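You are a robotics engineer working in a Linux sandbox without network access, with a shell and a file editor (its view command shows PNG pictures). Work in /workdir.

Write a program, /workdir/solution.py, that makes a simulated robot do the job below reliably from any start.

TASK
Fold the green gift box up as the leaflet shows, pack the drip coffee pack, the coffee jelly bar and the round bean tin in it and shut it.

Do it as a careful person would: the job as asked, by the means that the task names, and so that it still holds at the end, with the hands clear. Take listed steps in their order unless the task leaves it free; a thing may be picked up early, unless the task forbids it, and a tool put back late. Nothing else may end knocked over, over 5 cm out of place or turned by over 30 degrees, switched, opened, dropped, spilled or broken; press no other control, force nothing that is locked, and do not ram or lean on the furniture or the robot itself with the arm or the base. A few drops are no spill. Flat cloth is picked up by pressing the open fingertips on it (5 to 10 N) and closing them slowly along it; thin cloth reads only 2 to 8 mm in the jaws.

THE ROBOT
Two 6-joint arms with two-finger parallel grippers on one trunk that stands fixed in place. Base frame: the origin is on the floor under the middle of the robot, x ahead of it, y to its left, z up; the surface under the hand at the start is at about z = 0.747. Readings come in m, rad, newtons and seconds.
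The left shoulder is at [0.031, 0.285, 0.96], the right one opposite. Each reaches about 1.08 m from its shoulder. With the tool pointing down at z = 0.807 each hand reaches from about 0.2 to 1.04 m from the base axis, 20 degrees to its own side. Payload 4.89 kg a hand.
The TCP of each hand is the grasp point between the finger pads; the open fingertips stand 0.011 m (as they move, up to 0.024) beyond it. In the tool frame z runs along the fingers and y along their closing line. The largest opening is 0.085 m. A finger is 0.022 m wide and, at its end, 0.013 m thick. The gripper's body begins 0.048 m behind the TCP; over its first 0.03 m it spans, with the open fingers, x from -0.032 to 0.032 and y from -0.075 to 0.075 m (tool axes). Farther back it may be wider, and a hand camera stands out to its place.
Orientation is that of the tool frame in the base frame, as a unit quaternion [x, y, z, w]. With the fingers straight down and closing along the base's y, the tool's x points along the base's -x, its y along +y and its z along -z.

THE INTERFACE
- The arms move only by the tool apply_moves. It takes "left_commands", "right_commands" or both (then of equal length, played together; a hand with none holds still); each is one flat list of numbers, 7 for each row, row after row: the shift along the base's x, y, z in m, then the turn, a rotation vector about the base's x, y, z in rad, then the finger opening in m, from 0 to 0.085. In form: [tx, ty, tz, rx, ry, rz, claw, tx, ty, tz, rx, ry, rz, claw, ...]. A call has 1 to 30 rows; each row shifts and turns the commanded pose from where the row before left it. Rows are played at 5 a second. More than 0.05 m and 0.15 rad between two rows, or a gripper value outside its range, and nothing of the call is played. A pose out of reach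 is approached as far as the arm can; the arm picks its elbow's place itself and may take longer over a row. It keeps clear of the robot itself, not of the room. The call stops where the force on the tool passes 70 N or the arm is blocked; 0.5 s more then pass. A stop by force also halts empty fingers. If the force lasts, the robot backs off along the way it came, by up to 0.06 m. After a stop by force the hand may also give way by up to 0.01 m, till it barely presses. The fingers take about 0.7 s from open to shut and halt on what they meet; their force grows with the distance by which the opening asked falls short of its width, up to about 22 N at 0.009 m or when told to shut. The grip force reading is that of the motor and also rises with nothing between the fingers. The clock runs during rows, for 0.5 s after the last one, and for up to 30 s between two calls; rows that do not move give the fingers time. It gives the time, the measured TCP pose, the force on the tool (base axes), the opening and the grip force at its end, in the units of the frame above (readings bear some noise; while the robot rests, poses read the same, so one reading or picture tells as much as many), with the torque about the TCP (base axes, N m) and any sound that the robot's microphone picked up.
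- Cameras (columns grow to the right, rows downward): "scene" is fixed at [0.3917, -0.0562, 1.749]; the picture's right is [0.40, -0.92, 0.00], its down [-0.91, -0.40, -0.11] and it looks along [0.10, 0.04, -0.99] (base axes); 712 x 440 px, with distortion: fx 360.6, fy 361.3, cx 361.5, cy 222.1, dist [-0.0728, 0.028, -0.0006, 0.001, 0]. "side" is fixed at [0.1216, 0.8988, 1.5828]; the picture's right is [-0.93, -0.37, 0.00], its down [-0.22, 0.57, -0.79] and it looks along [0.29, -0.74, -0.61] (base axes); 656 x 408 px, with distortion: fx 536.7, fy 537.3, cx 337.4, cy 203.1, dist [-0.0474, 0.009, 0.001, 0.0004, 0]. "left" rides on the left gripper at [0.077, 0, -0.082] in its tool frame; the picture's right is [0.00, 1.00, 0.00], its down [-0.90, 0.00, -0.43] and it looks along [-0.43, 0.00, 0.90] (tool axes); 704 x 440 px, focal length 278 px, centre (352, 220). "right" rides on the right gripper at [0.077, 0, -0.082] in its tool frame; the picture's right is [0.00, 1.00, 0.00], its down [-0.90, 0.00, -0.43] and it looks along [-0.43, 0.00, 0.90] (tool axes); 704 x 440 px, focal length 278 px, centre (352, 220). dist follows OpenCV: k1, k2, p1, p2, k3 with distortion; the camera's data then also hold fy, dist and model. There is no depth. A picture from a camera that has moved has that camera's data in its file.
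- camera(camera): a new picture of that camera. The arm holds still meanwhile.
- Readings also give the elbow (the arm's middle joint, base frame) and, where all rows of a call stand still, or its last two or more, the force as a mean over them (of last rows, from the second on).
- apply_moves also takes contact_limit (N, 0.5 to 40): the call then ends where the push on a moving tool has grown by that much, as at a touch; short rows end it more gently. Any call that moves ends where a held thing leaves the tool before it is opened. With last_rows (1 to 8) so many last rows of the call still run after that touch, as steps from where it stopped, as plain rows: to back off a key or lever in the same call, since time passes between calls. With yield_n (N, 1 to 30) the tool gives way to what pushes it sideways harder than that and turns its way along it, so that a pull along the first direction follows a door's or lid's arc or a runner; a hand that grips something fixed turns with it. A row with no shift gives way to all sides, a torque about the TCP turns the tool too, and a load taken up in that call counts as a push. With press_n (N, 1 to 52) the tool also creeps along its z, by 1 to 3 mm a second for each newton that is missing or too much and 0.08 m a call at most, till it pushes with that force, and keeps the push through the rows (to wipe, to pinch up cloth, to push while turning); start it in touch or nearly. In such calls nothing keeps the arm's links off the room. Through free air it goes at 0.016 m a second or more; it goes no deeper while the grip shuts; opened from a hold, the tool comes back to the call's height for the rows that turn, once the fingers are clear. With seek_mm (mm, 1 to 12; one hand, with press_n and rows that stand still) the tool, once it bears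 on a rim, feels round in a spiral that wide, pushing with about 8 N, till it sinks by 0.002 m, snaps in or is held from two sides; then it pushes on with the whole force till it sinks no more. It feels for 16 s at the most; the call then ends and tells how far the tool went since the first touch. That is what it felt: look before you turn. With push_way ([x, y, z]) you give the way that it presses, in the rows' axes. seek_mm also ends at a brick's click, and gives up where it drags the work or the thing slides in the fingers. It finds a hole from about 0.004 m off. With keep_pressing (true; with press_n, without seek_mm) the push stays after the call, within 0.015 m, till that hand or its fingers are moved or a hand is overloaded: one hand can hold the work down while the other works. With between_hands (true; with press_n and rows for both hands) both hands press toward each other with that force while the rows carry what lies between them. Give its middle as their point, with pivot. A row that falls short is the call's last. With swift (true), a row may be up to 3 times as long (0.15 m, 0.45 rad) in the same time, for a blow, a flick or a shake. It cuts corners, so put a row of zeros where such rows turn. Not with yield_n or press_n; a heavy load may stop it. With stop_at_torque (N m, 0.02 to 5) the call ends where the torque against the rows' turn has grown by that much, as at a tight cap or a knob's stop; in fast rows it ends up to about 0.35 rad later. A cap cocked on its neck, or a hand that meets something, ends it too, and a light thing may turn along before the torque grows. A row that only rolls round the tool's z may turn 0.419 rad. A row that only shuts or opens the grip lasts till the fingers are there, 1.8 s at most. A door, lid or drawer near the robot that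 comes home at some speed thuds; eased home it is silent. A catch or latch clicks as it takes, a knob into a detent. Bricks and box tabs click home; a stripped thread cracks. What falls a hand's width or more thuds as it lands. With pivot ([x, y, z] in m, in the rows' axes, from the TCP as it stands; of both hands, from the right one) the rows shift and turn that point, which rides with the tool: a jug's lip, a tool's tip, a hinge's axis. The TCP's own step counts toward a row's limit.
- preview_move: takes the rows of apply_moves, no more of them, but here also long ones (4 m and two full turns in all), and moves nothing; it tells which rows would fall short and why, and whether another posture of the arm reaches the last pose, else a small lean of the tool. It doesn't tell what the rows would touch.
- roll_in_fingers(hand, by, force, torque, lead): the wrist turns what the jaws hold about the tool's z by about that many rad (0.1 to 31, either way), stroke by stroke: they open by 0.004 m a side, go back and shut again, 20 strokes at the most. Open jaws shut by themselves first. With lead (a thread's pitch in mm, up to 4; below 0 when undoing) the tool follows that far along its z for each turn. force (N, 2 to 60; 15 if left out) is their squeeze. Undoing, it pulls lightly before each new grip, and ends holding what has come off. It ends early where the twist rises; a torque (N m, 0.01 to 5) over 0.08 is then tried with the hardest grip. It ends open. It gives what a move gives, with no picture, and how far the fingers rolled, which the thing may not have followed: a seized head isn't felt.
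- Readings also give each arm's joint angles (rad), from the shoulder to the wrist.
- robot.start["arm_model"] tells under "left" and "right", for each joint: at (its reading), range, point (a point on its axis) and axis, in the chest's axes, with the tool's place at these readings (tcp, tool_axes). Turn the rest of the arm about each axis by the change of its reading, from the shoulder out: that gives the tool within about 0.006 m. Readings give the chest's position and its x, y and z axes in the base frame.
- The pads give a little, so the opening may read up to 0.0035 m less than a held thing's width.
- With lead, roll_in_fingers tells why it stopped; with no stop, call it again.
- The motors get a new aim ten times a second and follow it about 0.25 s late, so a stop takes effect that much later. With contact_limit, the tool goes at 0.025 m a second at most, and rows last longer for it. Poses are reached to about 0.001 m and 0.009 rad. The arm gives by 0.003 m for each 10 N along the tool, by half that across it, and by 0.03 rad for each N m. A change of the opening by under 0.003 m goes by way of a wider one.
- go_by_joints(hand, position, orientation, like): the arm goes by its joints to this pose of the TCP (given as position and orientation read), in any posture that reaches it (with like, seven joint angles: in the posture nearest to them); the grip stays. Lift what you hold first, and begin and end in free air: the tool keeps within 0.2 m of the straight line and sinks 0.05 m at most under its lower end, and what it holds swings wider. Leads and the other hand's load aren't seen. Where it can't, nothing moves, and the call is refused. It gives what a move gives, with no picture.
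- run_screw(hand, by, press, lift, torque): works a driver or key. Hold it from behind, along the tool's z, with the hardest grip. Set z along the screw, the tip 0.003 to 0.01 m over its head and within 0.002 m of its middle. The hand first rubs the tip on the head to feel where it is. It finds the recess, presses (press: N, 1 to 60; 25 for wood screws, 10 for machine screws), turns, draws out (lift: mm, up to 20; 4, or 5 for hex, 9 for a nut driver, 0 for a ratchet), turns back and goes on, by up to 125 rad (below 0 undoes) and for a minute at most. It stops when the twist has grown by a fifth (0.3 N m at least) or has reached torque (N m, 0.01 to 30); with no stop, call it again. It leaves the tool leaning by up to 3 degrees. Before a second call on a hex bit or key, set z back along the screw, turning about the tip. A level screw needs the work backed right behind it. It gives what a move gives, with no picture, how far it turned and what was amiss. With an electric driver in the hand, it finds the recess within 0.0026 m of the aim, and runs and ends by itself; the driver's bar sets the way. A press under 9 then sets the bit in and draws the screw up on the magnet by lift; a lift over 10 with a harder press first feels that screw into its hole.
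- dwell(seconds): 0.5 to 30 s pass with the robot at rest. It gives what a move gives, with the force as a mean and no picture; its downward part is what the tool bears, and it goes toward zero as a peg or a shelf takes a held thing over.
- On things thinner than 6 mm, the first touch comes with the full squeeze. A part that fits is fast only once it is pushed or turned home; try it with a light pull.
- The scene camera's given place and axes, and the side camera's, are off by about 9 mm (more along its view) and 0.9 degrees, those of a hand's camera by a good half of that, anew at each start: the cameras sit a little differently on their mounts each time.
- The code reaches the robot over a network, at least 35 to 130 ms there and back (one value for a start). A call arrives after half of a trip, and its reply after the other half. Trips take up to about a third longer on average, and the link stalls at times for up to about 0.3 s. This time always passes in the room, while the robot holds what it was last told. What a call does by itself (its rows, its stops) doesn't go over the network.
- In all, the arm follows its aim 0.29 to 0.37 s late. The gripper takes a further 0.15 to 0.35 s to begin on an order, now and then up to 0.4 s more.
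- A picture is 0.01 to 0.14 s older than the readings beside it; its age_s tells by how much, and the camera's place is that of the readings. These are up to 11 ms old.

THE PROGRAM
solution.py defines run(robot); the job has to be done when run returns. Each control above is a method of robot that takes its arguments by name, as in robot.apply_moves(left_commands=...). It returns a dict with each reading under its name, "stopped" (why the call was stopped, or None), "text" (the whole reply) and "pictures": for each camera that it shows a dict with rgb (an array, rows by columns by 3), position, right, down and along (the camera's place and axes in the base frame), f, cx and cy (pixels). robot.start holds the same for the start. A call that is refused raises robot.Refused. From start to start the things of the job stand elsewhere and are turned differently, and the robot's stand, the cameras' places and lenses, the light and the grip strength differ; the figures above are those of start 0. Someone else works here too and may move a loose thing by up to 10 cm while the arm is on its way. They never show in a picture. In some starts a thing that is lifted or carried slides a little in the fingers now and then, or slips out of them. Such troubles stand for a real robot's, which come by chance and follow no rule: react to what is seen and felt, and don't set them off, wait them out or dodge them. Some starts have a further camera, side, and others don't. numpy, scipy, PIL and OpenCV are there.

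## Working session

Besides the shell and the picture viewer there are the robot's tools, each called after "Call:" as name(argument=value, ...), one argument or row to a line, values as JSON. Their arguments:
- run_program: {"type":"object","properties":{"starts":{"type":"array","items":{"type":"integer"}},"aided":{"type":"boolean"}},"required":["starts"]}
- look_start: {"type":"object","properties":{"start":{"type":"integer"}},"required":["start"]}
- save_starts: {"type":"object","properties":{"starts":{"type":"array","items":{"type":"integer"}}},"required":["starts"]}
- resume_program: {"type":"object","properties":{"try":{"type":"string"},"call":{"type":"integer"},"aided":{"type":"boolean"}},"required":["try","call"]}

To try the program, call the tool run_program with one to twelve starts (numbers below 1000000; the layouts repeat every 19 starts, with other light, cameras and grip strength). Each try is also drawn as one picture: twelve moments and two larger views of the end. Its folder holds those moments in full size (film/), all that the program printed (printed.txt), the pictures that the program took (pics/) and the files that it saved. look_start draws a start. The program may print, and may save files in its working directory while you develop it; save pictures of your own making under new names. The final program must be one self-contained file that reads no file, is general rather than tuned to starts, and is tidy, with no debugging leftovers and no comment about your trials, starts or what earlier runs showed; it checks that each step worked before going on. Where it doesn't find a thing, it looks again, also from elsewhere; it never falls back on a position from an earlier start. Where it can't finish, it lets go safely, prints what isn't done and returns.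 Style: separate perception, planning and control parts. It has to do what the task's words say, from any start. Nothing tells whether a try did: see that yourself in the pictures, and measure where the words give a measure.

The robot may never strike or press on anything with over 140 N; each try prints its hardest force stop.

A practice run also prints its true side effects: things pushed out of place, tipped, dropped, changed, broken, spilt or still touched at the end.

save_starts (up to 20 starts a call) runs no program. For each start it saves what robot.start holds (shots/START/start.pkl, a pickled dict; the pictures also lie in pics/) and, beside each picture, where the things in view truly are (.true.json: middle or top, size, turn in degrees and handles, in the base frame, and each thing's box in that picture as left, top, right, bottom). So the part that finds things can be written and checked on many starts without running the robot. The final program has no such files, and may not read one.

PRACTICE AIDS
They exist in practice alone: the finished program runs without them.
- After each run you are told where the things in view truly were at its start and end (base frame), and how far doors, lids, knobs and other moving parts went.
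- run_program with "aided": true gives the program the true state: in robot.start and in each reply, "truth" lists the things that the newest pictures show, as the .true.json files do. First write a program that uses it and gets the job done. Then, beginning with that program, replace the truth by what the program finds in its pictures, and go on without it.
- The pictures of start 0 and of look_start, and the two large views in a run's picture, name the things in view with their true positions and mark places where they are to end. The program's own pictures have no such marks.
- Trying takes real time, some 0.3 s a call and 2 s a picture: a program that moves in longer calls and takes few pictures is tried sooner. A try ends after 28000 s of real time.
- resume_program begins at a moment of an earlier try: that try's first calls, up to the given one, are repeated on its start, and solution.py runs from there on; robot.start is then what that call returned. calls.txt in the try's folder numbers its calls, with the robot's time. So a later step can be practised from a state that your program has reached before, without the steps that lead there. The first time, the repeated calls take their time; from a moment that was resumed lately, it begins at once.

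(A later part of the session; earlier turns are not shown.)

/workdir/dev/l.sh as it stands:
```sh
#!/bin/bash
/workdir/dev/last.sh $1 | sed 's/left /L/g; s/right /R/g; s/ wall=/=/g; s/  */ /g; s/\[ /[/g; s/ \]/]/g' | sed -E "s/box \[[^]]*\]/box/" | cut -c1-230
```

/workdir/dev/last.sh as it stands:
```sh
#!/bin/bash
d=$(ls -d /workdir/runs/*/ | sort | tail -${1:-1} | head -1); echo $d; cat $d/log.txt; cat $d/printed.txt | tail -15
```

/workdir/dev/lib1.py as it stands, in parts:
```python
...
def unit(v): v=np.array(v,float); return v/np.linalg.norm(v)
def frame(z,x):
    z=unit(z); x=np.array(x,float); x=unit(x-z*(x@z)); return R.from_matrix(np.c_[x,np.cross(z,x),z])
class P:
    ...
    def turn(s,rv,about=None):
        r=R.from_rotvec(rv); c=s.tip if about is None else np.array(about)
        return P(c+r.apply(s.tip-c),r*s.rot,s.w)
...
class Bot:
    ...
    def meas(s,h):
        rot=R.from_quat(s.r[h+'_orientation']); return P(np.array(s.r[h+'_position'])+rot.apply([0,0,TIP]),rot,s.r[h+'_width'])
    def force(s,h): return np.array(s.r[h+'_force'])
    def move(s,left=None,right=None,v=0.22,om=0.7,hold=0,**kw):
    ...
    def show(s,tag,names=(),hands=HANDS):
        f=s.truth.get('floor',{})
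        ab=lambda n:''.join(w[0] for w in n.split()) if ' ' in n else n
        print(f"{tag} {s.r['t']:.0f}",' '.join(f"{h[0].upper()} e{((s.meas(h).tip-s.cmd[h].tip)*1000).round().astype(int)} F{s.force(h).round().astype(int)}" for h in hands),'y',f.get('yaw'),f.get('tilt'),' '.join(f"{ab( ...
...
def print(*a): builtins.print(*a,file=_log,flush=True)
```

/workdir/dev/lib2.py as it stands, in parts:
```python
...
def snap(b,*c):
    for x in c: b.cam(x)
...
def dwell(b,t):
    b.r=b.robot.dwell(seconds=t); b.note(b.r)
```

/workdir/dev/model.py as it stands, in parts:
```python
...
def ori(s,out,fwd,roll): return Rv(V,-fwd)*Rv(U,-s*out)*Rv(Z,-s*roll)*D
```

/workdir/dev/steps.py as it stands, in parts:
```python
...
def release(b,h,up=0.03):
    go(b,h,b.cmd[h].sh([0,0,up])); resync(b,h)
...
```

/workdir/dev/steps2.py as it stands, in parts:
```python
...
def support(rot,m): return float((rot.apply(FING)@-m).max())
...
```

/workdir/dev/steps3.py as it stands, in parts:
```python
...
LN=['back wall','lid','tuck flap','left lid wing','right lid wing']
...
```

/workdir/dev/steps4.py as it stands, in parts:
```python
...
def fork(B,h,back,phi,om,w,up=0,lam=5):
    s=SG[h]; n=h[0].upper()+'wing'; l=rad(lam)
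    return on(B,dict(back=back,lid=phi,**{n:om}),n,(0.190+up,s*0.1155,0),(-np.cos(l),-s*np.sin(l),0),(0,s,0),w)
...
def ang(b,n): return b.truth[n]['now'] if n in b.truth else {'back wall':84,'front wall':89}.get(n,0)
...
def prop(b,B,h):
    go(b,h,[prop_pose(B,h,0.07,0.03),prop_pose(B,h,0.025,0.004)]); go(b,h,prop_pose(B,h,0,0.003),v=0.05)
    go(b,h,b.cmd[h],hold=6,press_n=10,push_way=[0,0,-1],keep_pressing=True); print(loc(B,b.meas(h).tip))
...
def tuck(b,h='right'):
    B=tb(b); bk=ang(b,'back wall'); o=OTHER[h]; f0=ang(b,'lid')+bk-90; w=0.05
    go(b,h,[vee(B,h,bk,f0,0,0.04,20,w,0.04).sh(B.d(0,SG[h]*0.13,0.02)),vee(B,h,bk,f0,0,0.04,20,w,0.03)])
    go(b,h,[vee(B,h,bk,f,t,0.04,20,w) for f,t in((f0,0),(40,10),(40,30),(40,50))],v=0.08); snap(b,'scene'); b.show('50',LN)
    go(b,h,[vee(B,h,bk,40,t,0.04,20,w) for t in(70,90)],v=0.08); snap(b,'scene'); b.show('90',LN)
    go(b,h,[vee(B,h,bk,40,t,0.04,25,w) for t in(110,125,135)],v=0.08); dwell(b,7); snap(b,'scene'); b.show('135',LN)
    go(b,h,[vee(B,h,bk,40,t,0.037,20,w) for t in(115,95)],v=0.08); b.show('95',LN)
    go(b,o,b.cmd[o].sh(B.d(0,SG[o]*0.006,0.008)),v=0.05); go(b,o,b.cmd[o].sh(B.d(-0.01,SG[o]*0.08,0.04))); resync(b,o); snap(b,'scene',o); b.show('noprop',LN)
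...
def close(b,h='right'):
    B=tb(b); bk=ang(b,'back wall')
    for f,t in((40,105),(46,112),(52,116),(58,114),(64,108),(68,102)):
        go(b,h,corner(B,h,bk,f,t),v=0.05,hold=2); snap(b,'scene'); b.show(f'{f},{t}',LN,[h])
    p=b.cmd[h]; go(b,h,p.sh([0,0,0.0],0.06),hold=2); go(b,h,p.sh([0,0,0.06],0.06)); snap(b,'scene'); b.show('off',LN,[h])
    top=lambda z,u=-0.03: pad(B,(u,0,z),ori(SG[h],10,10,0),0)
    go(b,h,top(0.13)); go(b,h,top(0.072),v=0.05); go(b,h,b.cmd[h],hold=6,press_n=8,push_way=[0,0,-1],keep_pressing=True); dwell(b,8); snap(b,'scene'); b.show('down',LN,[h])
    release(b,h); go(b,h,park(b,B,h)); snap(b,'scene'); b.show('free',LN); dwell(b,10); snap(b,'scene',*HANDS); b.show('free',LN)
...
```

Call:
resume_program(
  try="runs/030_start15",
  call=236,
  aided=true,
)

```text
start 15: the program ran to its end; ended at 487 s after 66 calls; force stops 0; side effects: trap leaflet was pushed out of place; picture: runs/033_start15/film.png
truly, at the start (base frame, m): green gift box middle [0.583, 0.046, 0.748], turned -78.0 degrees; drip coffee pack middle [0.548, 0.461, 0.758], turned -125.0 degrees; green gift box inside top [0.587, 0.047, 0.749], turned -78.0 degrees; coffee jelly bar middle [0.465, 0.262, 0.757], turned -102.0 degrees; round bean tin middle [0.531, -0.242, 0.758], turned 24.0 degrees; green gift box right front ear middle [0.521, -0.082, 0.748], turned to -0.0 degrees (shut 90.0, open 0.0); green gift box right outer wall middle [0.608, -0.074, 0.748], turned to -0.0 degrees (shut 90.0, open 0.0); green gift box right wall top middle [0.615, -0.108, 0.748], turned to 0.0 degrees (shut 90.0, open 0.0); green gift box right inner wall middle [0.622, -0.141, 0.748], turned to 0.0 degrees (shut 90.0, open 0.0); green gift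 box front wall middle [0.497, 0.028, 0.748], turned to 0.0 degrees (shut 90.0, open 0.0); green gift box right back ear middle [0.691, -0.047, 0.748], turned to 0.0 degrees (shut 90.0, open 0.0); green gift box back wall middle [0.669, 0.064, 0.748], turned to -0.0 degrees (shut 90.0, open 0.0); green gift box left inner wall middle [0.544, 0.233, 0.748], turned to 0.0 degrees (shut 90.0, open 0.0); green gift box right lid wing middle [0.777, -0.023, 0.748], turned to 0.0 degrees (shut 90.0, open 0.0); green gift box left front ear middle [0.475, 0.14, 0.748], turned to -0.0 degrees (shut 90.0, open 0.0); green gift box left wall top middle [0.551, 0.2, 0.748], turned to 0.0 degrees (shut 90.0, open 0.0)
truly, at the end (base frame, m): green gift box middle [0.595, 0.044, 0.748], turned -78.0 degrees; drip coffee pack middle [0.584, 0.093, 0.76], turned -167.0 degrees; green gift box inside top [0.598, 0.045, 0.749], turned -78.0 degrees; coffee jelly bar middle [0.606, -0.011, 0.759], turned -166.0 degrees; round bean tin middle [0.594, 0.031, 0.76], turned 24.0 degrees; green gift box left wall top middle [0.575, 0.13, 0.812], turned to 88.1 degrees (shut 90.0, open 0.0); green gift box left lid wing middle [0.573, 0.124, 0.803], turned to 88.8 degrees (shut 90.0, open 0.0); green gift box left outer wall middle [0.575, 0.133, 0.78], turned to 89.6 degrees (shut 90.0, open 0.0); green gift box left inner wall middle [0.576, 0.128, 0.781], turned to 91.2 degrees (shut 90.0, open 0.0); green gift box tuck flap middle [0.518, 0.027, 0.847], turned to -0.8 degrees (shut 90.0, open 0.0); green gift box lid middle [0.597, 0.044, 0.826], turned to 75.7 degrees (shut 90.0, open 0.0); green gift box front wall middle [0.539, 0.031, 0.78], turned to 89.0 degrees (shut 90.0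, open 0.0); green gift box back wall middle [0.649, 0.056, 0.78], turned to 89.9 degrees (shut 90.0, open 0.0); green gift box right wall top middle [0.614, -0.043, 0.812], turned to 88.4 degrees (shut 90.0, open 0.0); green gift box right lid wing middle [0.609, -0.038, 0.802], turned to 88.8 degrees (shut 90.0, open 0.0); green gift box right outer wall middle [0.614, -0.045, 0.78], turned to 89.6 degrees (shut 90.0, open 0.0)
truly, parts that move: green gift box right front ear turns from 90 (shut) to 0 (open) degrees: -0 at the start, -0 to 89.5 on the way, 89.5 at the end; green gift box right outer wall turns from 90 (shut) to 0 (open) degrees: -0 at the start, -0 to 89.6 on the way, 89.6 at the end; green gift box right wall top turns from 90 (shut) to 0 (open) degrees: 0 at the start, 0 to 88.4 on the way, 88.4 at the end; green gift box right inner wall turns from 90 (shut) to 0 (open) degrees: 0 at the start, 0 to 91 on the way, 91 at the end; green gift box front wall turns from 90 (shut) to 0 (open) degrees: 0 at the start, 0 to 89.1 on the way, 89 at the end; green gift box right back ear turns from 90 (shut) to 0 (open) degrees: 0 at the start, 0 to 89.5 on the way, 89.5 at the end; green gift box back wall turns from 90 (shut) to 0 (open) degrees: -0 at the start, -0 to 90 on the way, 89.9 at the end; green gift box left inner wall turns from 90 (shut) to 0 (open) degrees: 0 at the start, 0 to 91.3 on the way, 91.2 at the end
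```

```bash
cd /workdir; dev/l.sh | grep -v "hardest press"
```

```text
/workdir/runs/033_start15/
59 411 L e[0 0 1] F[-1 1 0] R e[1 0 1] F[0 -2 0] y -78.0 0 lid=-0 tf=0 llw=93 rlw=93
open 415 L e[0 0 1] F[0 0 0] R e[0 1 0] F[0 0 0] y -78.0 0 lid=-0 tf=0 llw=88 rlw=88
none 418 L e[0 -1 1] F[0 0 0] R e[0 0 0] F[0 0 0] y -78.0 0 lid=39 tf=0 llw=88 rlw=88
[-0.0374 0.0838 0.0716]
prop 424 L e[0 0 0] F[-1 0 10] R e[0 0 0] F[0 0 1] y -78.0 0 lid=38 tf=0 llw=95 rlw=88
50 430 L e[0 0 0] F[0 -1 10] R e[0 0 1] F[0 0 1] y -78.0 0 bw=90 lid=53 tf=3 llw=97 rlw=88
90 431 L e[0 0 0] F[0 0 10] R e[1 1 1] F[0 1 2] y -78.0 0 bw=90 lid=62 tf=2 llw=100 rlw=88
135 440 L e[0 0 0] F[-1 0 9] R e[0 1 1] F[0 0 0] y -78.0 0 bw=90 lid=64 tf=2 llw=101 rlw=88
95 441 L e[0 0 0] F[-1 1 9] R e[0 0 1] F[-1 0 0] y -78.0 0 bw=90 lid=62 tf=2 llw=100 rlw=88
noprop 444 L e[0 0 0] F[0 -1 0] R e[0 0 1] F[0 0 1] y -77.0 0 bw=90 lid=62 tf=2 llw=88 rlw=88
40,105 446 R e[0 0 0] F[1 1 0] y -77.0 0 bw=90 lid=62 tf=2 llw=88 rlw=88
46,112 448 R e[0 0 2] F[1 0 0] y -77.0 0 bw=90 lid=68 tf=1 llw=89 rlw=89
52,116 450 R e[0 1 1] F[0 -1 0] y -77.0 0 bw=90 lid=74 tf=1 llw=89 rlw=89
58,114 451 R e[0 1 1] F[0 0 1] y -77.0 0 bw=90 lid=80 tf=1 llw=89 rlw=89
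64,108 452 R e[0 1 1] F[1 0 1] y -77.0 0 bw=90 lid=86 tf=1 llw=89 rlw=89
68,102 454 R e[0 1 1] F[0 0 0] y -77.0 0 bw=90 lid=89 tf=1 llw=89 rlw=89
off 456 R e[0 0 1] F[0 0 -1] y -77.0 0 bw=90 lid=68 tf=2 llw=89 rlw=89
down 472 R e[0 0 0] F[-1 -1 10] y -78.0 0 bw=90 lid=90 tf=-1 llw=89 rlw=89
free 476 L e[0 0 0] F[0 0 0] R e[0 0 -1] F[-1 0 0] y -78.0 0 bw=90 lid=76 tf=-1 llw=89 rlw=89
free 487 L e[0 0 0] F[0 0 0] R e[0 0 -1] F[0 0 0] y -78.0 0 bw=90 lid=76 tf=-1 llw=89 rlw=89
```

```bash
cd /workdir; cat >> dev/steps4.py <<'E'
def wings(b,top=100):
    B=tb(b); bk=ang(b,'back wall'); f0=ang(b,'lid'); e=90-bk; up=0.009
    two=lambda q,**k: b.move(*[[fork(B,h,bk,*x) for x in q] for h in HANDS],**k)
    b.move(*[pad(B,(0,SG[h]*0.2,0.25),D,0.04) for h in HANDS])
    two([(f0,0,0.04,0.06),(f0,0,0.04,0.03)]); two([(f0,0,0.04,up)],v=0.1); two([(f0,0,0.005,up)],hold=3)
    two([(f0,o,0.005,up) for o in(20,40,60,80,top)],v=0.1,om=0.6)
    two([(f0,94,0.005,up)]); two([(f0,94,0.0,up)],hold=3)
    bk=89; e=1
    two([(f+e,93,0.0,up) for f in(10,20,30,40,50,59)],v=0.08); dwell(b,8); snap(b,'scene'); b.show('59',LN)
    two([(f+e,93,0.0,up) for f in(48,38,29)],v=0.08)
    def leave(h,f):
        s=SG[h]; q=lambda u,dv: fork(B,h,bk,f+e,93,0.03,up+u).sh(B.d(0,s*dv,0))
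        go(b,h,q(0,0.001),hold=2); go(b,h,q(0,0.008),v=0.05); go(b,h,[q(0.04,0.008),q(0.055,0.09)],v=0.12)
    leave('left',29); snap(b,'scene'); b.show('one',LN); B1=tb(b); print(loc(B,B1.c))
    prop(b,B1,'left'); snap(b,'scene'); b.show('prop',LN)
    go(b,'right',fork(B,'right',bk,35+e,93,0.0,up),v=0.05); b.show('35',LN)
    leave('right',35); snap(b,'scene'); b.show('none',LN); b.truth['back wall']={'now':89}
    assert ang(b,'left lid wing')>75
def prop_pose(B,h,dv=0,dz=0):
    s=SG[h]; rot=ori(s,50,0,0); return pad(B,A(-0.037,s*(0.088+dv),0.0675+dz)+rot.apply([0,-s*0.0065,0])*1,rot,0)
E
sed -i 's/(40,10),(40,30),(40,50)/(38,10),(38,30),(38,50)/; s/vee(B,h,bk,40,t/vee(B,h,bk,38,t/g' dev/steps4.py
```

```text
(no output)
```

Call:
resume_program(
  try="runs/030_start15",
  call=236,
  aided=true,
)

```text
start 15: the program ran to its end; ended at 492 s after 70 calls; force stops 0; side effects: trap leaflet was pushed out of place; picture: runs/034_start15/film.png
truly, at the start (base frame, m): green gift box middle [0.583, 0.046, 0.748], turned -78.0 degrees; drip coffee pack middle [0.548, 0.461, 0.758], turned -125.0 degrees; green gift box inside top [0.587, 0.047, 0.749], turned -78.0 degrees; coffee jelly bar middle [0.465, 0.262, 0.757], turned -102.0 degrees; round bean tin middle [0.531, -0.242, 0.758], turned 24.0 degrees; green gift box right front ear middle [0.521, -0.082, 0.748], turned to -0.0 degrees (shut 90.0, open 0.0); green gift box right outer wall middle [0.608, -0.074, 0.748], turned to -0.0 degrees (shut 90.0, open 0.0); green gift box right wall top middle [0.615, -0.108, 0.748], turned to 0.0 degrees (shut 90.0, open 0.0); green gift box right inner wall middle [0.622, -0.141, 0.748], turned to 0.0 degrees (shut 90.0, open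 0.0); green gift box front wall middle [0.497, 0.028, 0.748], turned to 0.0 degrees (shut 90.0, open 0.0); green gift box right back ear middle [0.691, -0.047, 0.748], turned to 0.0 degrees (shut 90.0, open 0.0); green gift box back wall middle [0.669, 0.064, 0.748], turned to -0.0 degrees (shut 90.0, open 0.0); green gift box left inner wall middle [0.544, 0.233, 0.748], turned to 0.0 degrees (shut 90.0, open 0.0); green gift box right lid wing middle [0.777, -0.023, 0.748], turned to 0.0 degrees (shut 90.0, open 0.0); green gift box left front ear middle [0.475, 0.14, 0.748], turned to -0.0 degrees (shut 90.0, open 0.0); green gift box left wall top middle [0.551, 0.2, 0.748], turned to 0.0 degrees (shut 90.0, open 0.0)
truly, at the end (base frame, m): green gift box middle [0.589, 0.044, 0.748], turned -80.0 degrees; drip coffee pack middle [0.583, 0.095, 0.76], turned -170.0 degrees; green gift box inside top [0.593, 0.044, 0.749], turned -80.0 degrees; coffee jelly bar middle [0.6, -0.011, 0.759], turned -169.0 degrees; round bean tin middle [0.592, 0.032, 0.76], turned 20.0 degrees; green gift box left wall top middle [0.574, 0.131, 0.812], turned to 88.2 degrees (shut 90.0, open 0.0); green gift box left outer wall middle [0.573, 0.133, 0.78], turned to 89.6 degrees (shut 90.0, open 0.0); green gift box left lid wing middle [0.576, 0.126, 0.786], turned to 89.1 degrees (shut 90.0, open 0.0); green gift box left inner wall middle [0.574, 0.128, 0.781], turned to 91.2 degrees (shut 90.0, open 0.0); green gift box lid middle [0.591, 0.044, 0.81], turned to 92.8 degrees (shut 90.0, open 0.0); green gift box front wall middle [0.534, 0.034, 0.78], turned to 89.0 degrees (shut 90.0, open 0.0); green gift box tuck flap middle [0.537, 0.034, 0.779], turned to 86.6 degrees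 (shut 90.0, open 0.0); green gift box back wall middle [0.645, 0.054, 0.78], turned to 89.3 degrees (shut 90.0, open 0.0); green gift box right wall top middle [0.605, -0.044, 0.812], turned to 88.4 degrees (shut 90.0, open 0.0); green gift box right lid wing middle [0.606, -0.038, 0.786], turned to 89.1 degrees (shut 90.0, open 0.0); green gift box right outer wall middle [0.605, -0.046, 0.78], turned to 89.6 degrees (shut 90.0, open 0.0)
truly, parts that move: green gift box right front ear turns from 90 (shut) to 0 (open) degrees: -0 at the start, -0 to 89.5 on the way, 89.5 at the end; green gift box right outer wall turns from 90 (shut) to 0 (open) degrees: -0 at the start, -0 to 89.6 on the way, 89.6 at the end; green gift box right wall top turns from 90 (shut) to 0 (open) degrees: 0 at the start, 0 to 88.4 on the way, 88.4 at the end; green gift box right inner wall turns from 90 (shut) to 0 (open) degrees: 0 at the start, 0 to 91 on the way, 90.9 at the end; green gift box front wall turns from 90 (shut) to 0 (open) degrees: 0 at the start, 0 to 89.1 on the way, 89 at the end; green gift box right back ear turns from 90 (shut) to 0 (open) degrees: 0 at the start, 0 to 89.5 on the way, 89.5 at the end; green gift box back wall turns from 90 (shut) to 0 (open) degrees: -0 at the start, -0 to 89.5 on the way, 89.3 at the end; green gift box left inner wall turns from 90 (shut) to 0 (open) degrees: 0 at the start, 0 to 91.3 on the way, 91.2 at the end
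```

```bash
cd /workdir; dev/l.sh | grep -v "hardest press"
```

```text
/workdir/runs/034_start15/
59 411 L e[0 0 1] F[0 2 0] R e[0 0 1] F[0 -2 0] y -78.0 0 lid=-0 tf=0 llw=93 rlw=93
one 417 L e[1 -1 1] F[0 1 0] R e[1 0 0] F[0 -1 0] y -78.0 0 lid=31 tf=0 llw=86 rlw=93
[0.0022 0.0006 0.]
[-0.037 0.0827 0.0716]
prop 423 L e[0 0 0] F[-2 -1 11] R e[1 0 0] F[1 0 0] y -78.0 0 lid=31 tf=0 llw=86 rlw=93
35 424 L e[-1 0 0] F[-2 -2 9] R e[1 0 3] F[1 1 3] y -78.0 1 lid=36 tf=0 llw=87 rlw=92
none 428 L e[0 0 0] F[-1 -1 10] R e[0 1 0] F[0 0 0] y -78.0 0 bw=90 lid=34 tf=0 llw=87 rlw=87
50 434 L e[0 0 0] F[1 0 9] R e[0 1 2] F[1 1 2] y -80.0 0 bw=90 lid=35 tf=52 llw=87 rlw=87
90 435 L e[0 0 0] F[-2 -1 10] R e[0 1 2] F[1 0 2] y -80.0 0 bw=90 lid=35 tf=92 llw=87 rlw=87
135 444 L e[0 0 0] F[-1 -1 10] R e[0 0 1] F[-1 -1 1] y -80.0 0 bw=90 lid=35 tf=134 llw=87 rlw=87
95 445 L e[0 0 0] F[0 0 10] R e[0 0 1] F[0 0 1] y -80.0 0 bw=90 lid=34 tf=100 llw=87 rlw=87
noprop 448 L e[0 0 0] F[1 0 0] R e[1 1 1] F[-1 1 0] y -80.0 0 bw=89 lid=34 tf=100 llw=87 rlw=87
40,105 450 R e[1 1 1] F[-1 0 1] y -81.0 0 bw=89 lid=41 tf=100 llw=88 rlw=88
46,112 452 R e[1 1 1] F[0 0 1] y -81.0 0 bw=89 lid=47 tf=107 llw=88 rlw=88
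52,116 454 R e[1 1 1] F[2 0 1] y -80.0 0 bw=89 lid=53 tf=109 llw=88 rlw=88
58,114 456 R e[0 1 2] F[1 1 1] y -80.0 0 bw=89 lid=58 tf=108 llw=88 rlw=88
64,108 458 R e[1 0 1] F[1 0 1] y -80.0 0 bw=89 lid=64 tf=103 llw=88 rlw=88
68,102 459 R e[1 1 1] F[0 1 1] y -80.0 0 bw=89 lid=68 tf=102 llw=89 rlw=89
off 462 R e[1 1 1] F[0 0 0] y -80.0 0 bw=89 lid=68 tf=102 llw=89 rlw=89
down 478 R e[0 0 0] F[-1 -1 8] y -80.0 0 bw=89 lid=93 tf=87 llw=89 rlw=89
free 482 L e[0 0 0] F[0 -1 1] R e[-1 1 0] F[1 -1 0] y -80.0 0 bw=89 lid=93 tf=87 llw=89 rlw=89
free 492 L e[0 0 0] F[0 1 0] R e[-1 1 0] F[0 1 0] y -80.0 0 bw=89 lid=93 tf=87 llw=89 rlw=89
```

```bash
cd /workdir
ls runs/029_start15/pics | grep -v json | grep -v scene | tr '\n' ' '; ls runs/028_start15/pics | grep -v json | grep -v scene | tr '\n' ' '; ls runs/034_start15/pics | grep -v json | grep -v scene | tr '\n' ' '; cat dev/mont.py; cat runs/034_start15/pics/*left.json | head -40 | tr -d ' \n'
```

```text
182_left.png 200_left.png 203_left.png 207_right.png 213_left.png 214_right.png 231_left.png 232_right.png 249_left.png 250_right.png 157_left.png 170_right.png 173_right.png 177_left.png 326_left.png 354_left.png 355_right.png import sys
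from PIL import Image
def mont(files,out,cols=2,scale=1.0):
    ims=[Image.open(f).convert('RGB') if isinstance(f,str) else f for f in files]
    ims=[i.resize((int(i.width*scale),int(i.height*scale)),Image.LANCZOS) for i in ims]
    w=max(i.width for i in ims);h=max(i.height for i in ims)
    W=Image.new('RGB',(w*cols,h*((len(ims)+cols-1)//cols)))
    for j,i in enumerate(ims): W.paste(i,((j%cols)*w,(j//cols)*h))
    W.save(out)
if __name__=='__main__':
    mont(sys.argv[4:],sys.argv[1],int(sys.argv[2]),float(sys.argv[3]))
{"position":[0.4152,0.2599,0.9309],"right":[-0.1341,0.6317,-0.7635],"down":[0.8117,0.512,0.2811],"along":[0.5685,-0.582,-0.5815],"f":278.0,"cx":352.0,"cy":220.0,"age_s":0.037}{"position":[0.4149,0.2602,0.931],"right":[-0.1341,0.6316,-0.7635],"down":[0.8116,0.5121,0.2811],"along":[0.5686,-0.5819,-0.5814],"f":278.0,"cx":352.0,"cy":220.0,"age_s":0.048}
```

```bash
cd /workdir; python3 dev/mont.py dev/m.png 2 1 runs/029_start15/pics/213_left.png runs/029_start15/pics/232_right.png runs/028_start15/pics/157_left.png runs/028_start15/pics/177_left.png runs/034_start15/pics/326_left.png runs/034_start15/pics/355_right.png
```

```text
(no output)
```

View /workdir/dev/m.png

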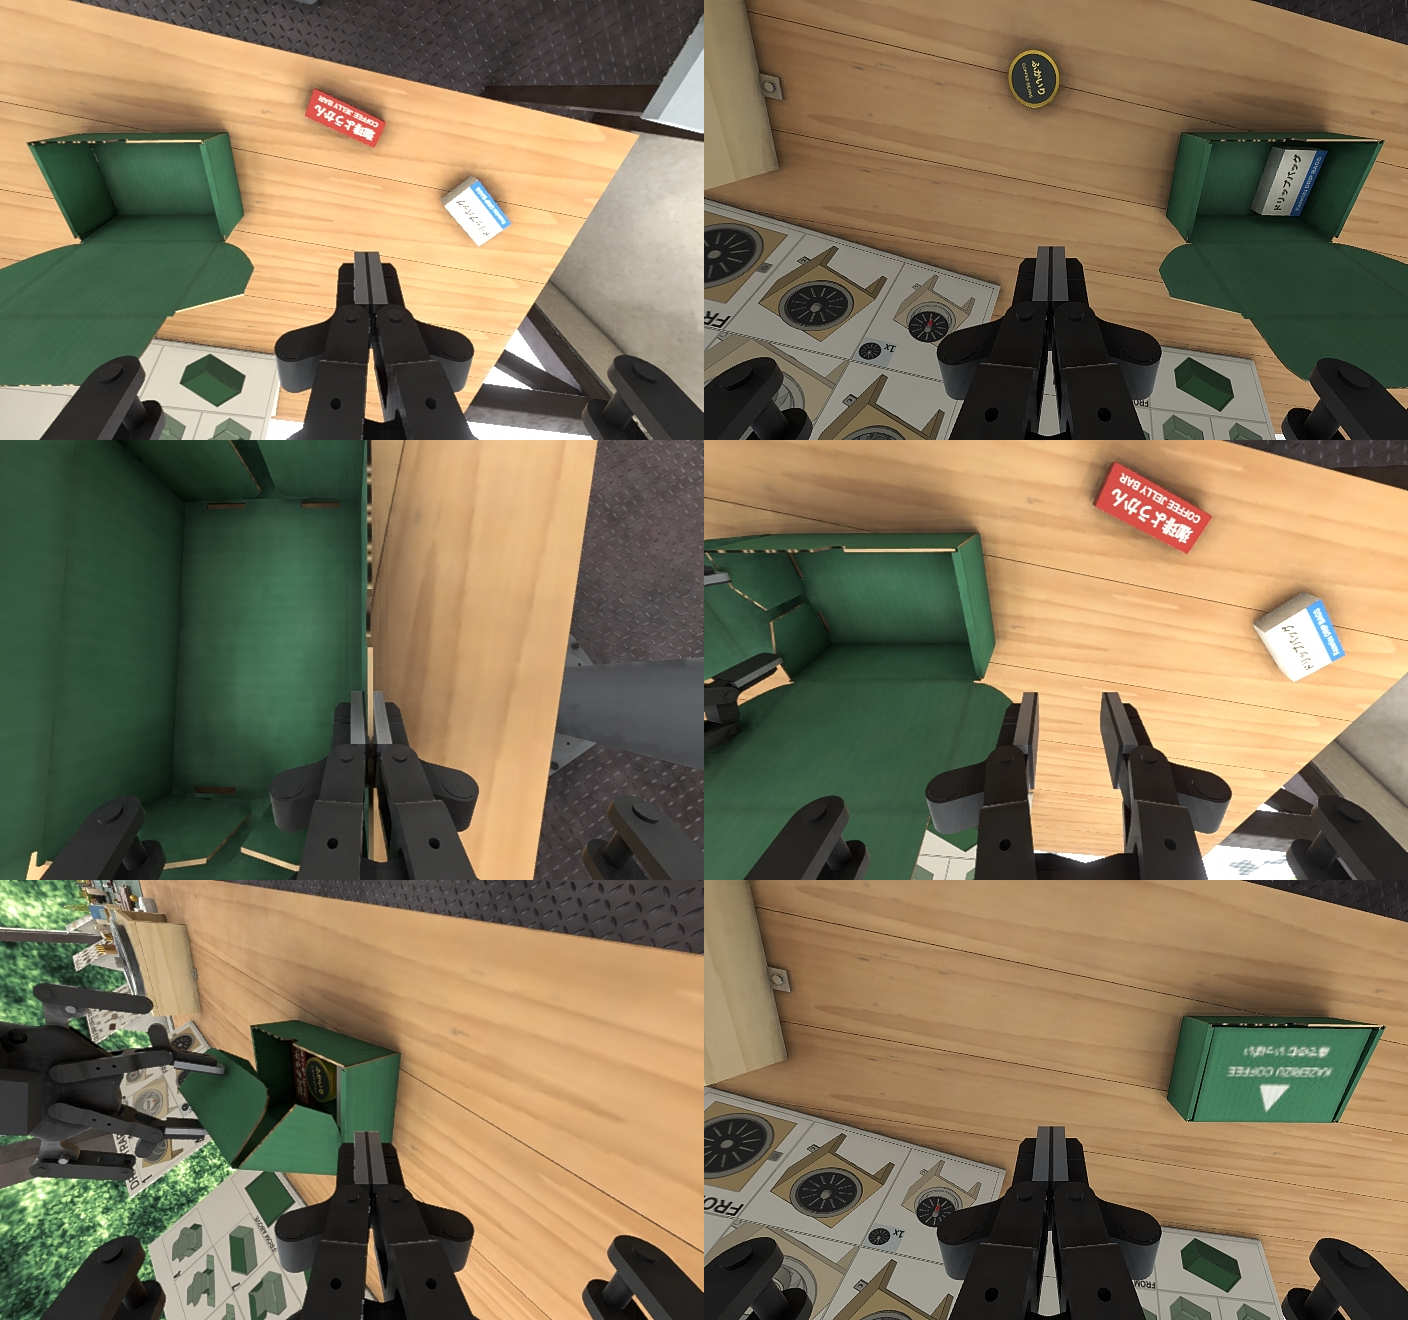

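```bash
cd /workdir; cat > solution.py <<'E'
exec(open('/workdir/dev/steps4.py').read())
def prev(b,h,p):
    a=b.cmd[h]; r=b.robot.preview_move(**{h+'_commands':[float(x) for x in [*(p.tcp-a.tcp),*(p.rot*a.rot.inv()).as_rotvec(),0.085]]}); return r['text']
def run(robot):
    b=Bot(robot); W=Box((0,0),0)
    print(prev(b,'left',pad(W,(0.27,0.1,-0.02),Rv(V,-20)*Rv(U,-30)*frame((0,0,-1),(0,-1,0)),0.085,-U))[:400])
    for x in(0.25,0.27,0.30):
      for y in(0.0,0.1,0.2):
        o=[]
        for fw,sd,cx in((20,0,-1),(20,30,-1),(20,30,1),(20,15,1),(30,30,-1),(30,45,-1)):
            t=prev(b,'left',pad(W,(x,y,-0.02),Rv(V,-fw)*Rv(U,-sd)*frame((0,0,-1),(0,cx,0)),0.085,-U)); o.append('X' if 'short' in t and 'no row' not in t.lower() else '.')
        print(x,y,o)
    go(b,'right',pad(W,(0.5,-0.3,0.25),D,0.0)); h='left'
    for u,f,rot in((0.0,4,50),(0.088,3,50),(0.088,10,50),(0.175,5,50)):
        B=tb(b); G=Box(B.p(u,0,0),0); r0=Rv(Z,25)*D
        go(b,h,[pad(G,(0,0,0.1),r0,0.085),pad(G,(0,0,0.015),r0,0.085)]); go(b,h,pad(G,(0,0,0.004),r0,0.085),v=0.05)
        go(b,h,b.cmd[h],hold=5,press_n=f); y0=b.truth['floor']['yaw']
        go(b,h,b.cmd[h].turn([0,0,-rad(rot)]),om=0.35,hold=2,press_n=f); snap(b,'scene'); print(u,f,y0,b.truth['floor']['yaw'],b.force(h),b.r[h+'_moment'],b.truth['floor']['centre'])
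        release(b,h)
    B=tb(b); G=Box(B.p(0.04,0,0),0)
    go(b,h,[pad(G,(0,0,0.05),D,0.085),pad(G,(0,0,0.015),D,0.085)]); go(b,h,pad(G,(0,0,0.004),D,0.085),v=0.05); go(b,h,b.cmd[h],hold=5,press_n=8)
    go(b,h,b.cmd[h].sh([0,0.06,0]),v=0.05,press_n=8); snap(b,'scene'); print(b.force(h),B.c,b.truth['floor']['centre'],b.truth['floor']['yaw']); release(b,h)
E
```

```text
(no output)
```

Call:
run_program(
  starts=[5],
  aided=true,
)

```text
start 5: the program ran to its end; ended at 58 s after 96 calls; force stops 0; side effects: none; picture: runs/035_start5/film.png
truly, at the start (base frame, m): green gift box middle [0.719, 0.025, 0.748], turned 125.0 degrees; drip coffee pack middle [0.633, 0.453, 0.758], turned 66.0 degrees; green gift box inside top [0.715, 0.022, 0.749], turned 125.0 degrees; coffee jelly bar middle [0.96, 0.32, 0.757], turned -126.0 degrees; round bean tin middle [0.655, -0.379, 0.758], turned 170.0 degrees; green gift box tuck flap middle [0.508, -0.125, 0.748], turned to -0.0 degrees (shut 90.0, open 0.0); green gift box lid middle [0.576, -0.077, 0.748], turned to -0.0 degrees (shut 90.0, open 0.0); green gift box left lid wing middle [0.637, -0.164, 0.748], turned to 0.0 degrees (shut 90.0, open 0.0); green gift box right inner wall middle [0.608, 0.18, 0.748], turned to 0.0 degrees (shut 90.0, open 0.0); green gift box right wall top middle [0.628, 0.153, 0.748], turned to 0.0 degrees (shut 90.0, open 0.0); green gift box right lid wing middle [0.514, 0.01, 0.748], turned to 0.0 degrees (shut 90.0, open 0.0); green gift box back wall middle [0.647, -0.026, 0.748], turned to -0.0 degrees (shut 90.0, open 0.0); green gift box left back ear middle [0.714, -0.118, 0.748], turned to 0.0 degrees (shut 90.0, open 0.0); green gift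 box right outer wall middle [0.648, 0.125, 0.748], turned to -0.0 degrees (shut 90.0, open 0.0); green gift box right front ear middle [0.724, 0.167, 0.748], turned to -0.0 degrees (shut 90.0, open 0.0); green gift box right back ear middle [0.583, 0.067, 0.748], turned to 0.0 degrees (shut 90.0, open 0.0)
truly, at the end (base frame, m): green gift box middle [0.723, 0.051, 0.748], turned 122.0 degrees; drip coffee pack middle [0.633, 0.453, 0.758], turned 66.0 degrees; green gift box inside top [0.72, 0.049, 0.749], turned 122.0 degrees; coffee jelly bar middle [0.96, 0.32, 0.757], turned -126.0 degrees; round bean tin middle [0.655, -0.379, 0.758], turned 170.0 degrees; green gift box back wall middle [0.648, 0.004, 0.748], turned to -0.0 degrees (shut 90.0, open 0.0); green gift box right outer wall middle [0.658, 0.155, 0.748], turned to 0.0 degrees (shut 90.0, open 0.0); green gift box right back ear middle [0.59, 0.101, 0.748], turned to 0.1 degrees (shut 90.0, open 0.0); green gift box front wall middle [0.797, 0.098, 0.748], turned to 0.1 degrees (shut 90.0, open 0.0); green gift box right wall top middle [0.639, 0.184, 0.748], turned to -0.0 degrees (shut 90.0, open 0.0); green gift box right front ear middle [0.736, 0.193, 0.748], turned to 0.0 degrees (shut 90.0, open 0.0); green gift box left outer wall middle [0.788, -0.053, 0.748], turned to 0.0 degrees (shut 90.0, open 0.0); green gift box lid middle [0.575, -0.042, 0.748], turned to -0.0 degrees (shut 90.0, open 0.0); green gift box left back ear middle [0.71, -0.091, 0.748], turned to 0.1 degrees (shut 90.0, open 0.0); green gift box right inner wall middle [0.621, 0.213, 0.748], turned to 0.0 degrees (shut 90.0, open 0.0); green gift box right lid wing middle [0.517, 0.048, 0.748], turned to 0.1 degrees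 (shut 90.0, open 0.0)
truly, parts that move: green gift box tuck flap turns from 90 (shut) to 0 (open) degrees: -0 at the start, -0 to -0 on the way, -0 at the end; green gift box lid turns from 90 (shut) to 0 (open) degrees: -0 at the start, -0 to 0.1 on the way, -0 at the end; green gift box left lid wing turns from 90 (shut) to 0 (open) degrees: 0 at the start, 0 to 0.1 on the way, 0.1 at the end; green gift box right inner wall turns from 90 (shut) to 0 (open) degrees: 0 at the start, 0 to 0 on the way, 0 at the end; green gift box right wall top turns from 90 (shut) to 0 (open) degrees: 0 at the start, 0 to 0 on the way, -0 at the end; green gift box right lid wing turns from 90 (shut) to 0 (open) degrees: 0 at the start, 0 to 0.1 on the way, 0.1 at the end; green gift box back wall turns from 90 (shut) to 0 (open) degrees: -0 at the start, -0 to -0 on the way, -0 at the end; green gift box left back ear turns from 90 (shut) to 0 (open) degrees: 0 at the start, 0 to 0.1 on the way, 0.1 at the end
```

```bash
cd /workdir; dev/l.sh | grep -v "hardest press"
```

```text
/workdir/runs/035_start5/
Lhand would fall short: row 1 (row 1: the arm would meet the robot's body; short by 0.082 m and 0.314 rad; no clear posture reaches the last pose from here; it does with the tool turned by [-0.209, -0.157, 0.017] rad about the bas
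0.25 0.0 ['.', '.', '.', '.', '.', 'X']
0.25 0.1 ['.', 'X', 'X', '.', 'X', 'X']
0.25 0.2 ['X', 'X', 'X', 'X', 'X', 'X']
0.27 0.0 ['.', '.', '.', '.', '.', 'X']
0.27 0.1 ['.', 'X', 'X', '.', 'X', 'X']
0.27 0.2 ['X', 'X', 'X', 'X', 'X', 'X']
0.3 0.0 ['.', '.', '.', '.', '.', 'X']
0.3 0.1 ['.', '.', '.', '.', 'X', 'X']
0.3 0.2 ['.', 'X', 'X', 'X', 'X', 'X']
0.0 4 125.0 125.0 [-2.5 0. 6.] [0.02, -0.01, 0.04] [0.719, 0.025, 0.748]
0.088 3 125.0 124.0 [0.5 0.4 3.1] [0.02, 0.0, 0.05] [0.721, 0.025, 0.748]
0.088 10 124.0 122.0 [2.1 -1.8 9.6] [-0.08, 0.04, 0.24] [0.721, 0.023, 0.748]
0.175 5 122.0 122.0 [0.6 -1.1 4.6] [0.02, -0.01, 0.08] [0.722, 0.022, 0.748]
[-0.7 -1.2 9.6] [0.722 0.022 0.747] [0.723, 0.051, 0.748] 122.0
```

```bash
cd /workdir
cat > solution.py <<'E'
exec(open('/workdir/dev/steps4.py').read())
def run(robot):
    b=Bot(robot); B=tb(b); N=['front wall','back wall']
    h='left' if np.sin(B.ang)<0.1 else 'right'; o=OTHER[h]; s=SG[h]
    v0=0.04*np.sign(B.d(0,1,0)[1]*s)
    cam=A(0,1,0)*np.sign(B.d(0,1,0)@A(-1,0.6*s,0))
    rot=Rv(V,-2)*frame((0,0,-1),cam)
    at=lambda u,z,w=0.08: pad(B,(u,v0,z),rot,w,-U)
    away=unit(B.d(1,0,0)*0.5+A(0,-s,0)); hr=Rv(np.cross(Z,away),30)*D
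    H=pad(Box(B.p(0.085,v0,0),0),(0,0,0.0015+support(hr,Z)),hr,0)
    b.move(**{h:at(-0.124,0.12),o:H.sh([0,0,0.1])}); go(b,o,H.sh([0,0,0.012])); go(b,o,H.sh([0,0,0.002]),v=0.05)
    go(b,o,b.cmd[o],hold=6,press_n=4,push_way=[0,0,-1],keep_pressing=True)
    go(b,h,at(-0.124,0.012)); go(b,h,at(-0.124,-0.002),v=0.04,hold=1); b.show('down',N); print(loc(B,b.meas(h).tip))
    go(b,h,at(-0.116,-0.002),v=0.03,hold=1); b.show('edge',N); print(loc(B,tb(b).c))
    go(b,h,[at(-0.112,0.003),at(-0.106,0.012)],v=0.04,hold=1); print(loc(B,tb(b).c)); b.show('12',N)
    go(b,h,[at(-0.098,0.022),at(-0.088,0.03)],v=0.04,hold=1); print(loc(B,tb(b).c)); b.show('30',N)
    go(b,h,[at(-0.07,0.03),at(-0.05,0.028,0.04)],v=0.06,hold=1); print(loc(B,tb(b).c)); b.show('up',N)
    snap(b,h); release(b,o)
E
```

```text
(no output)
```

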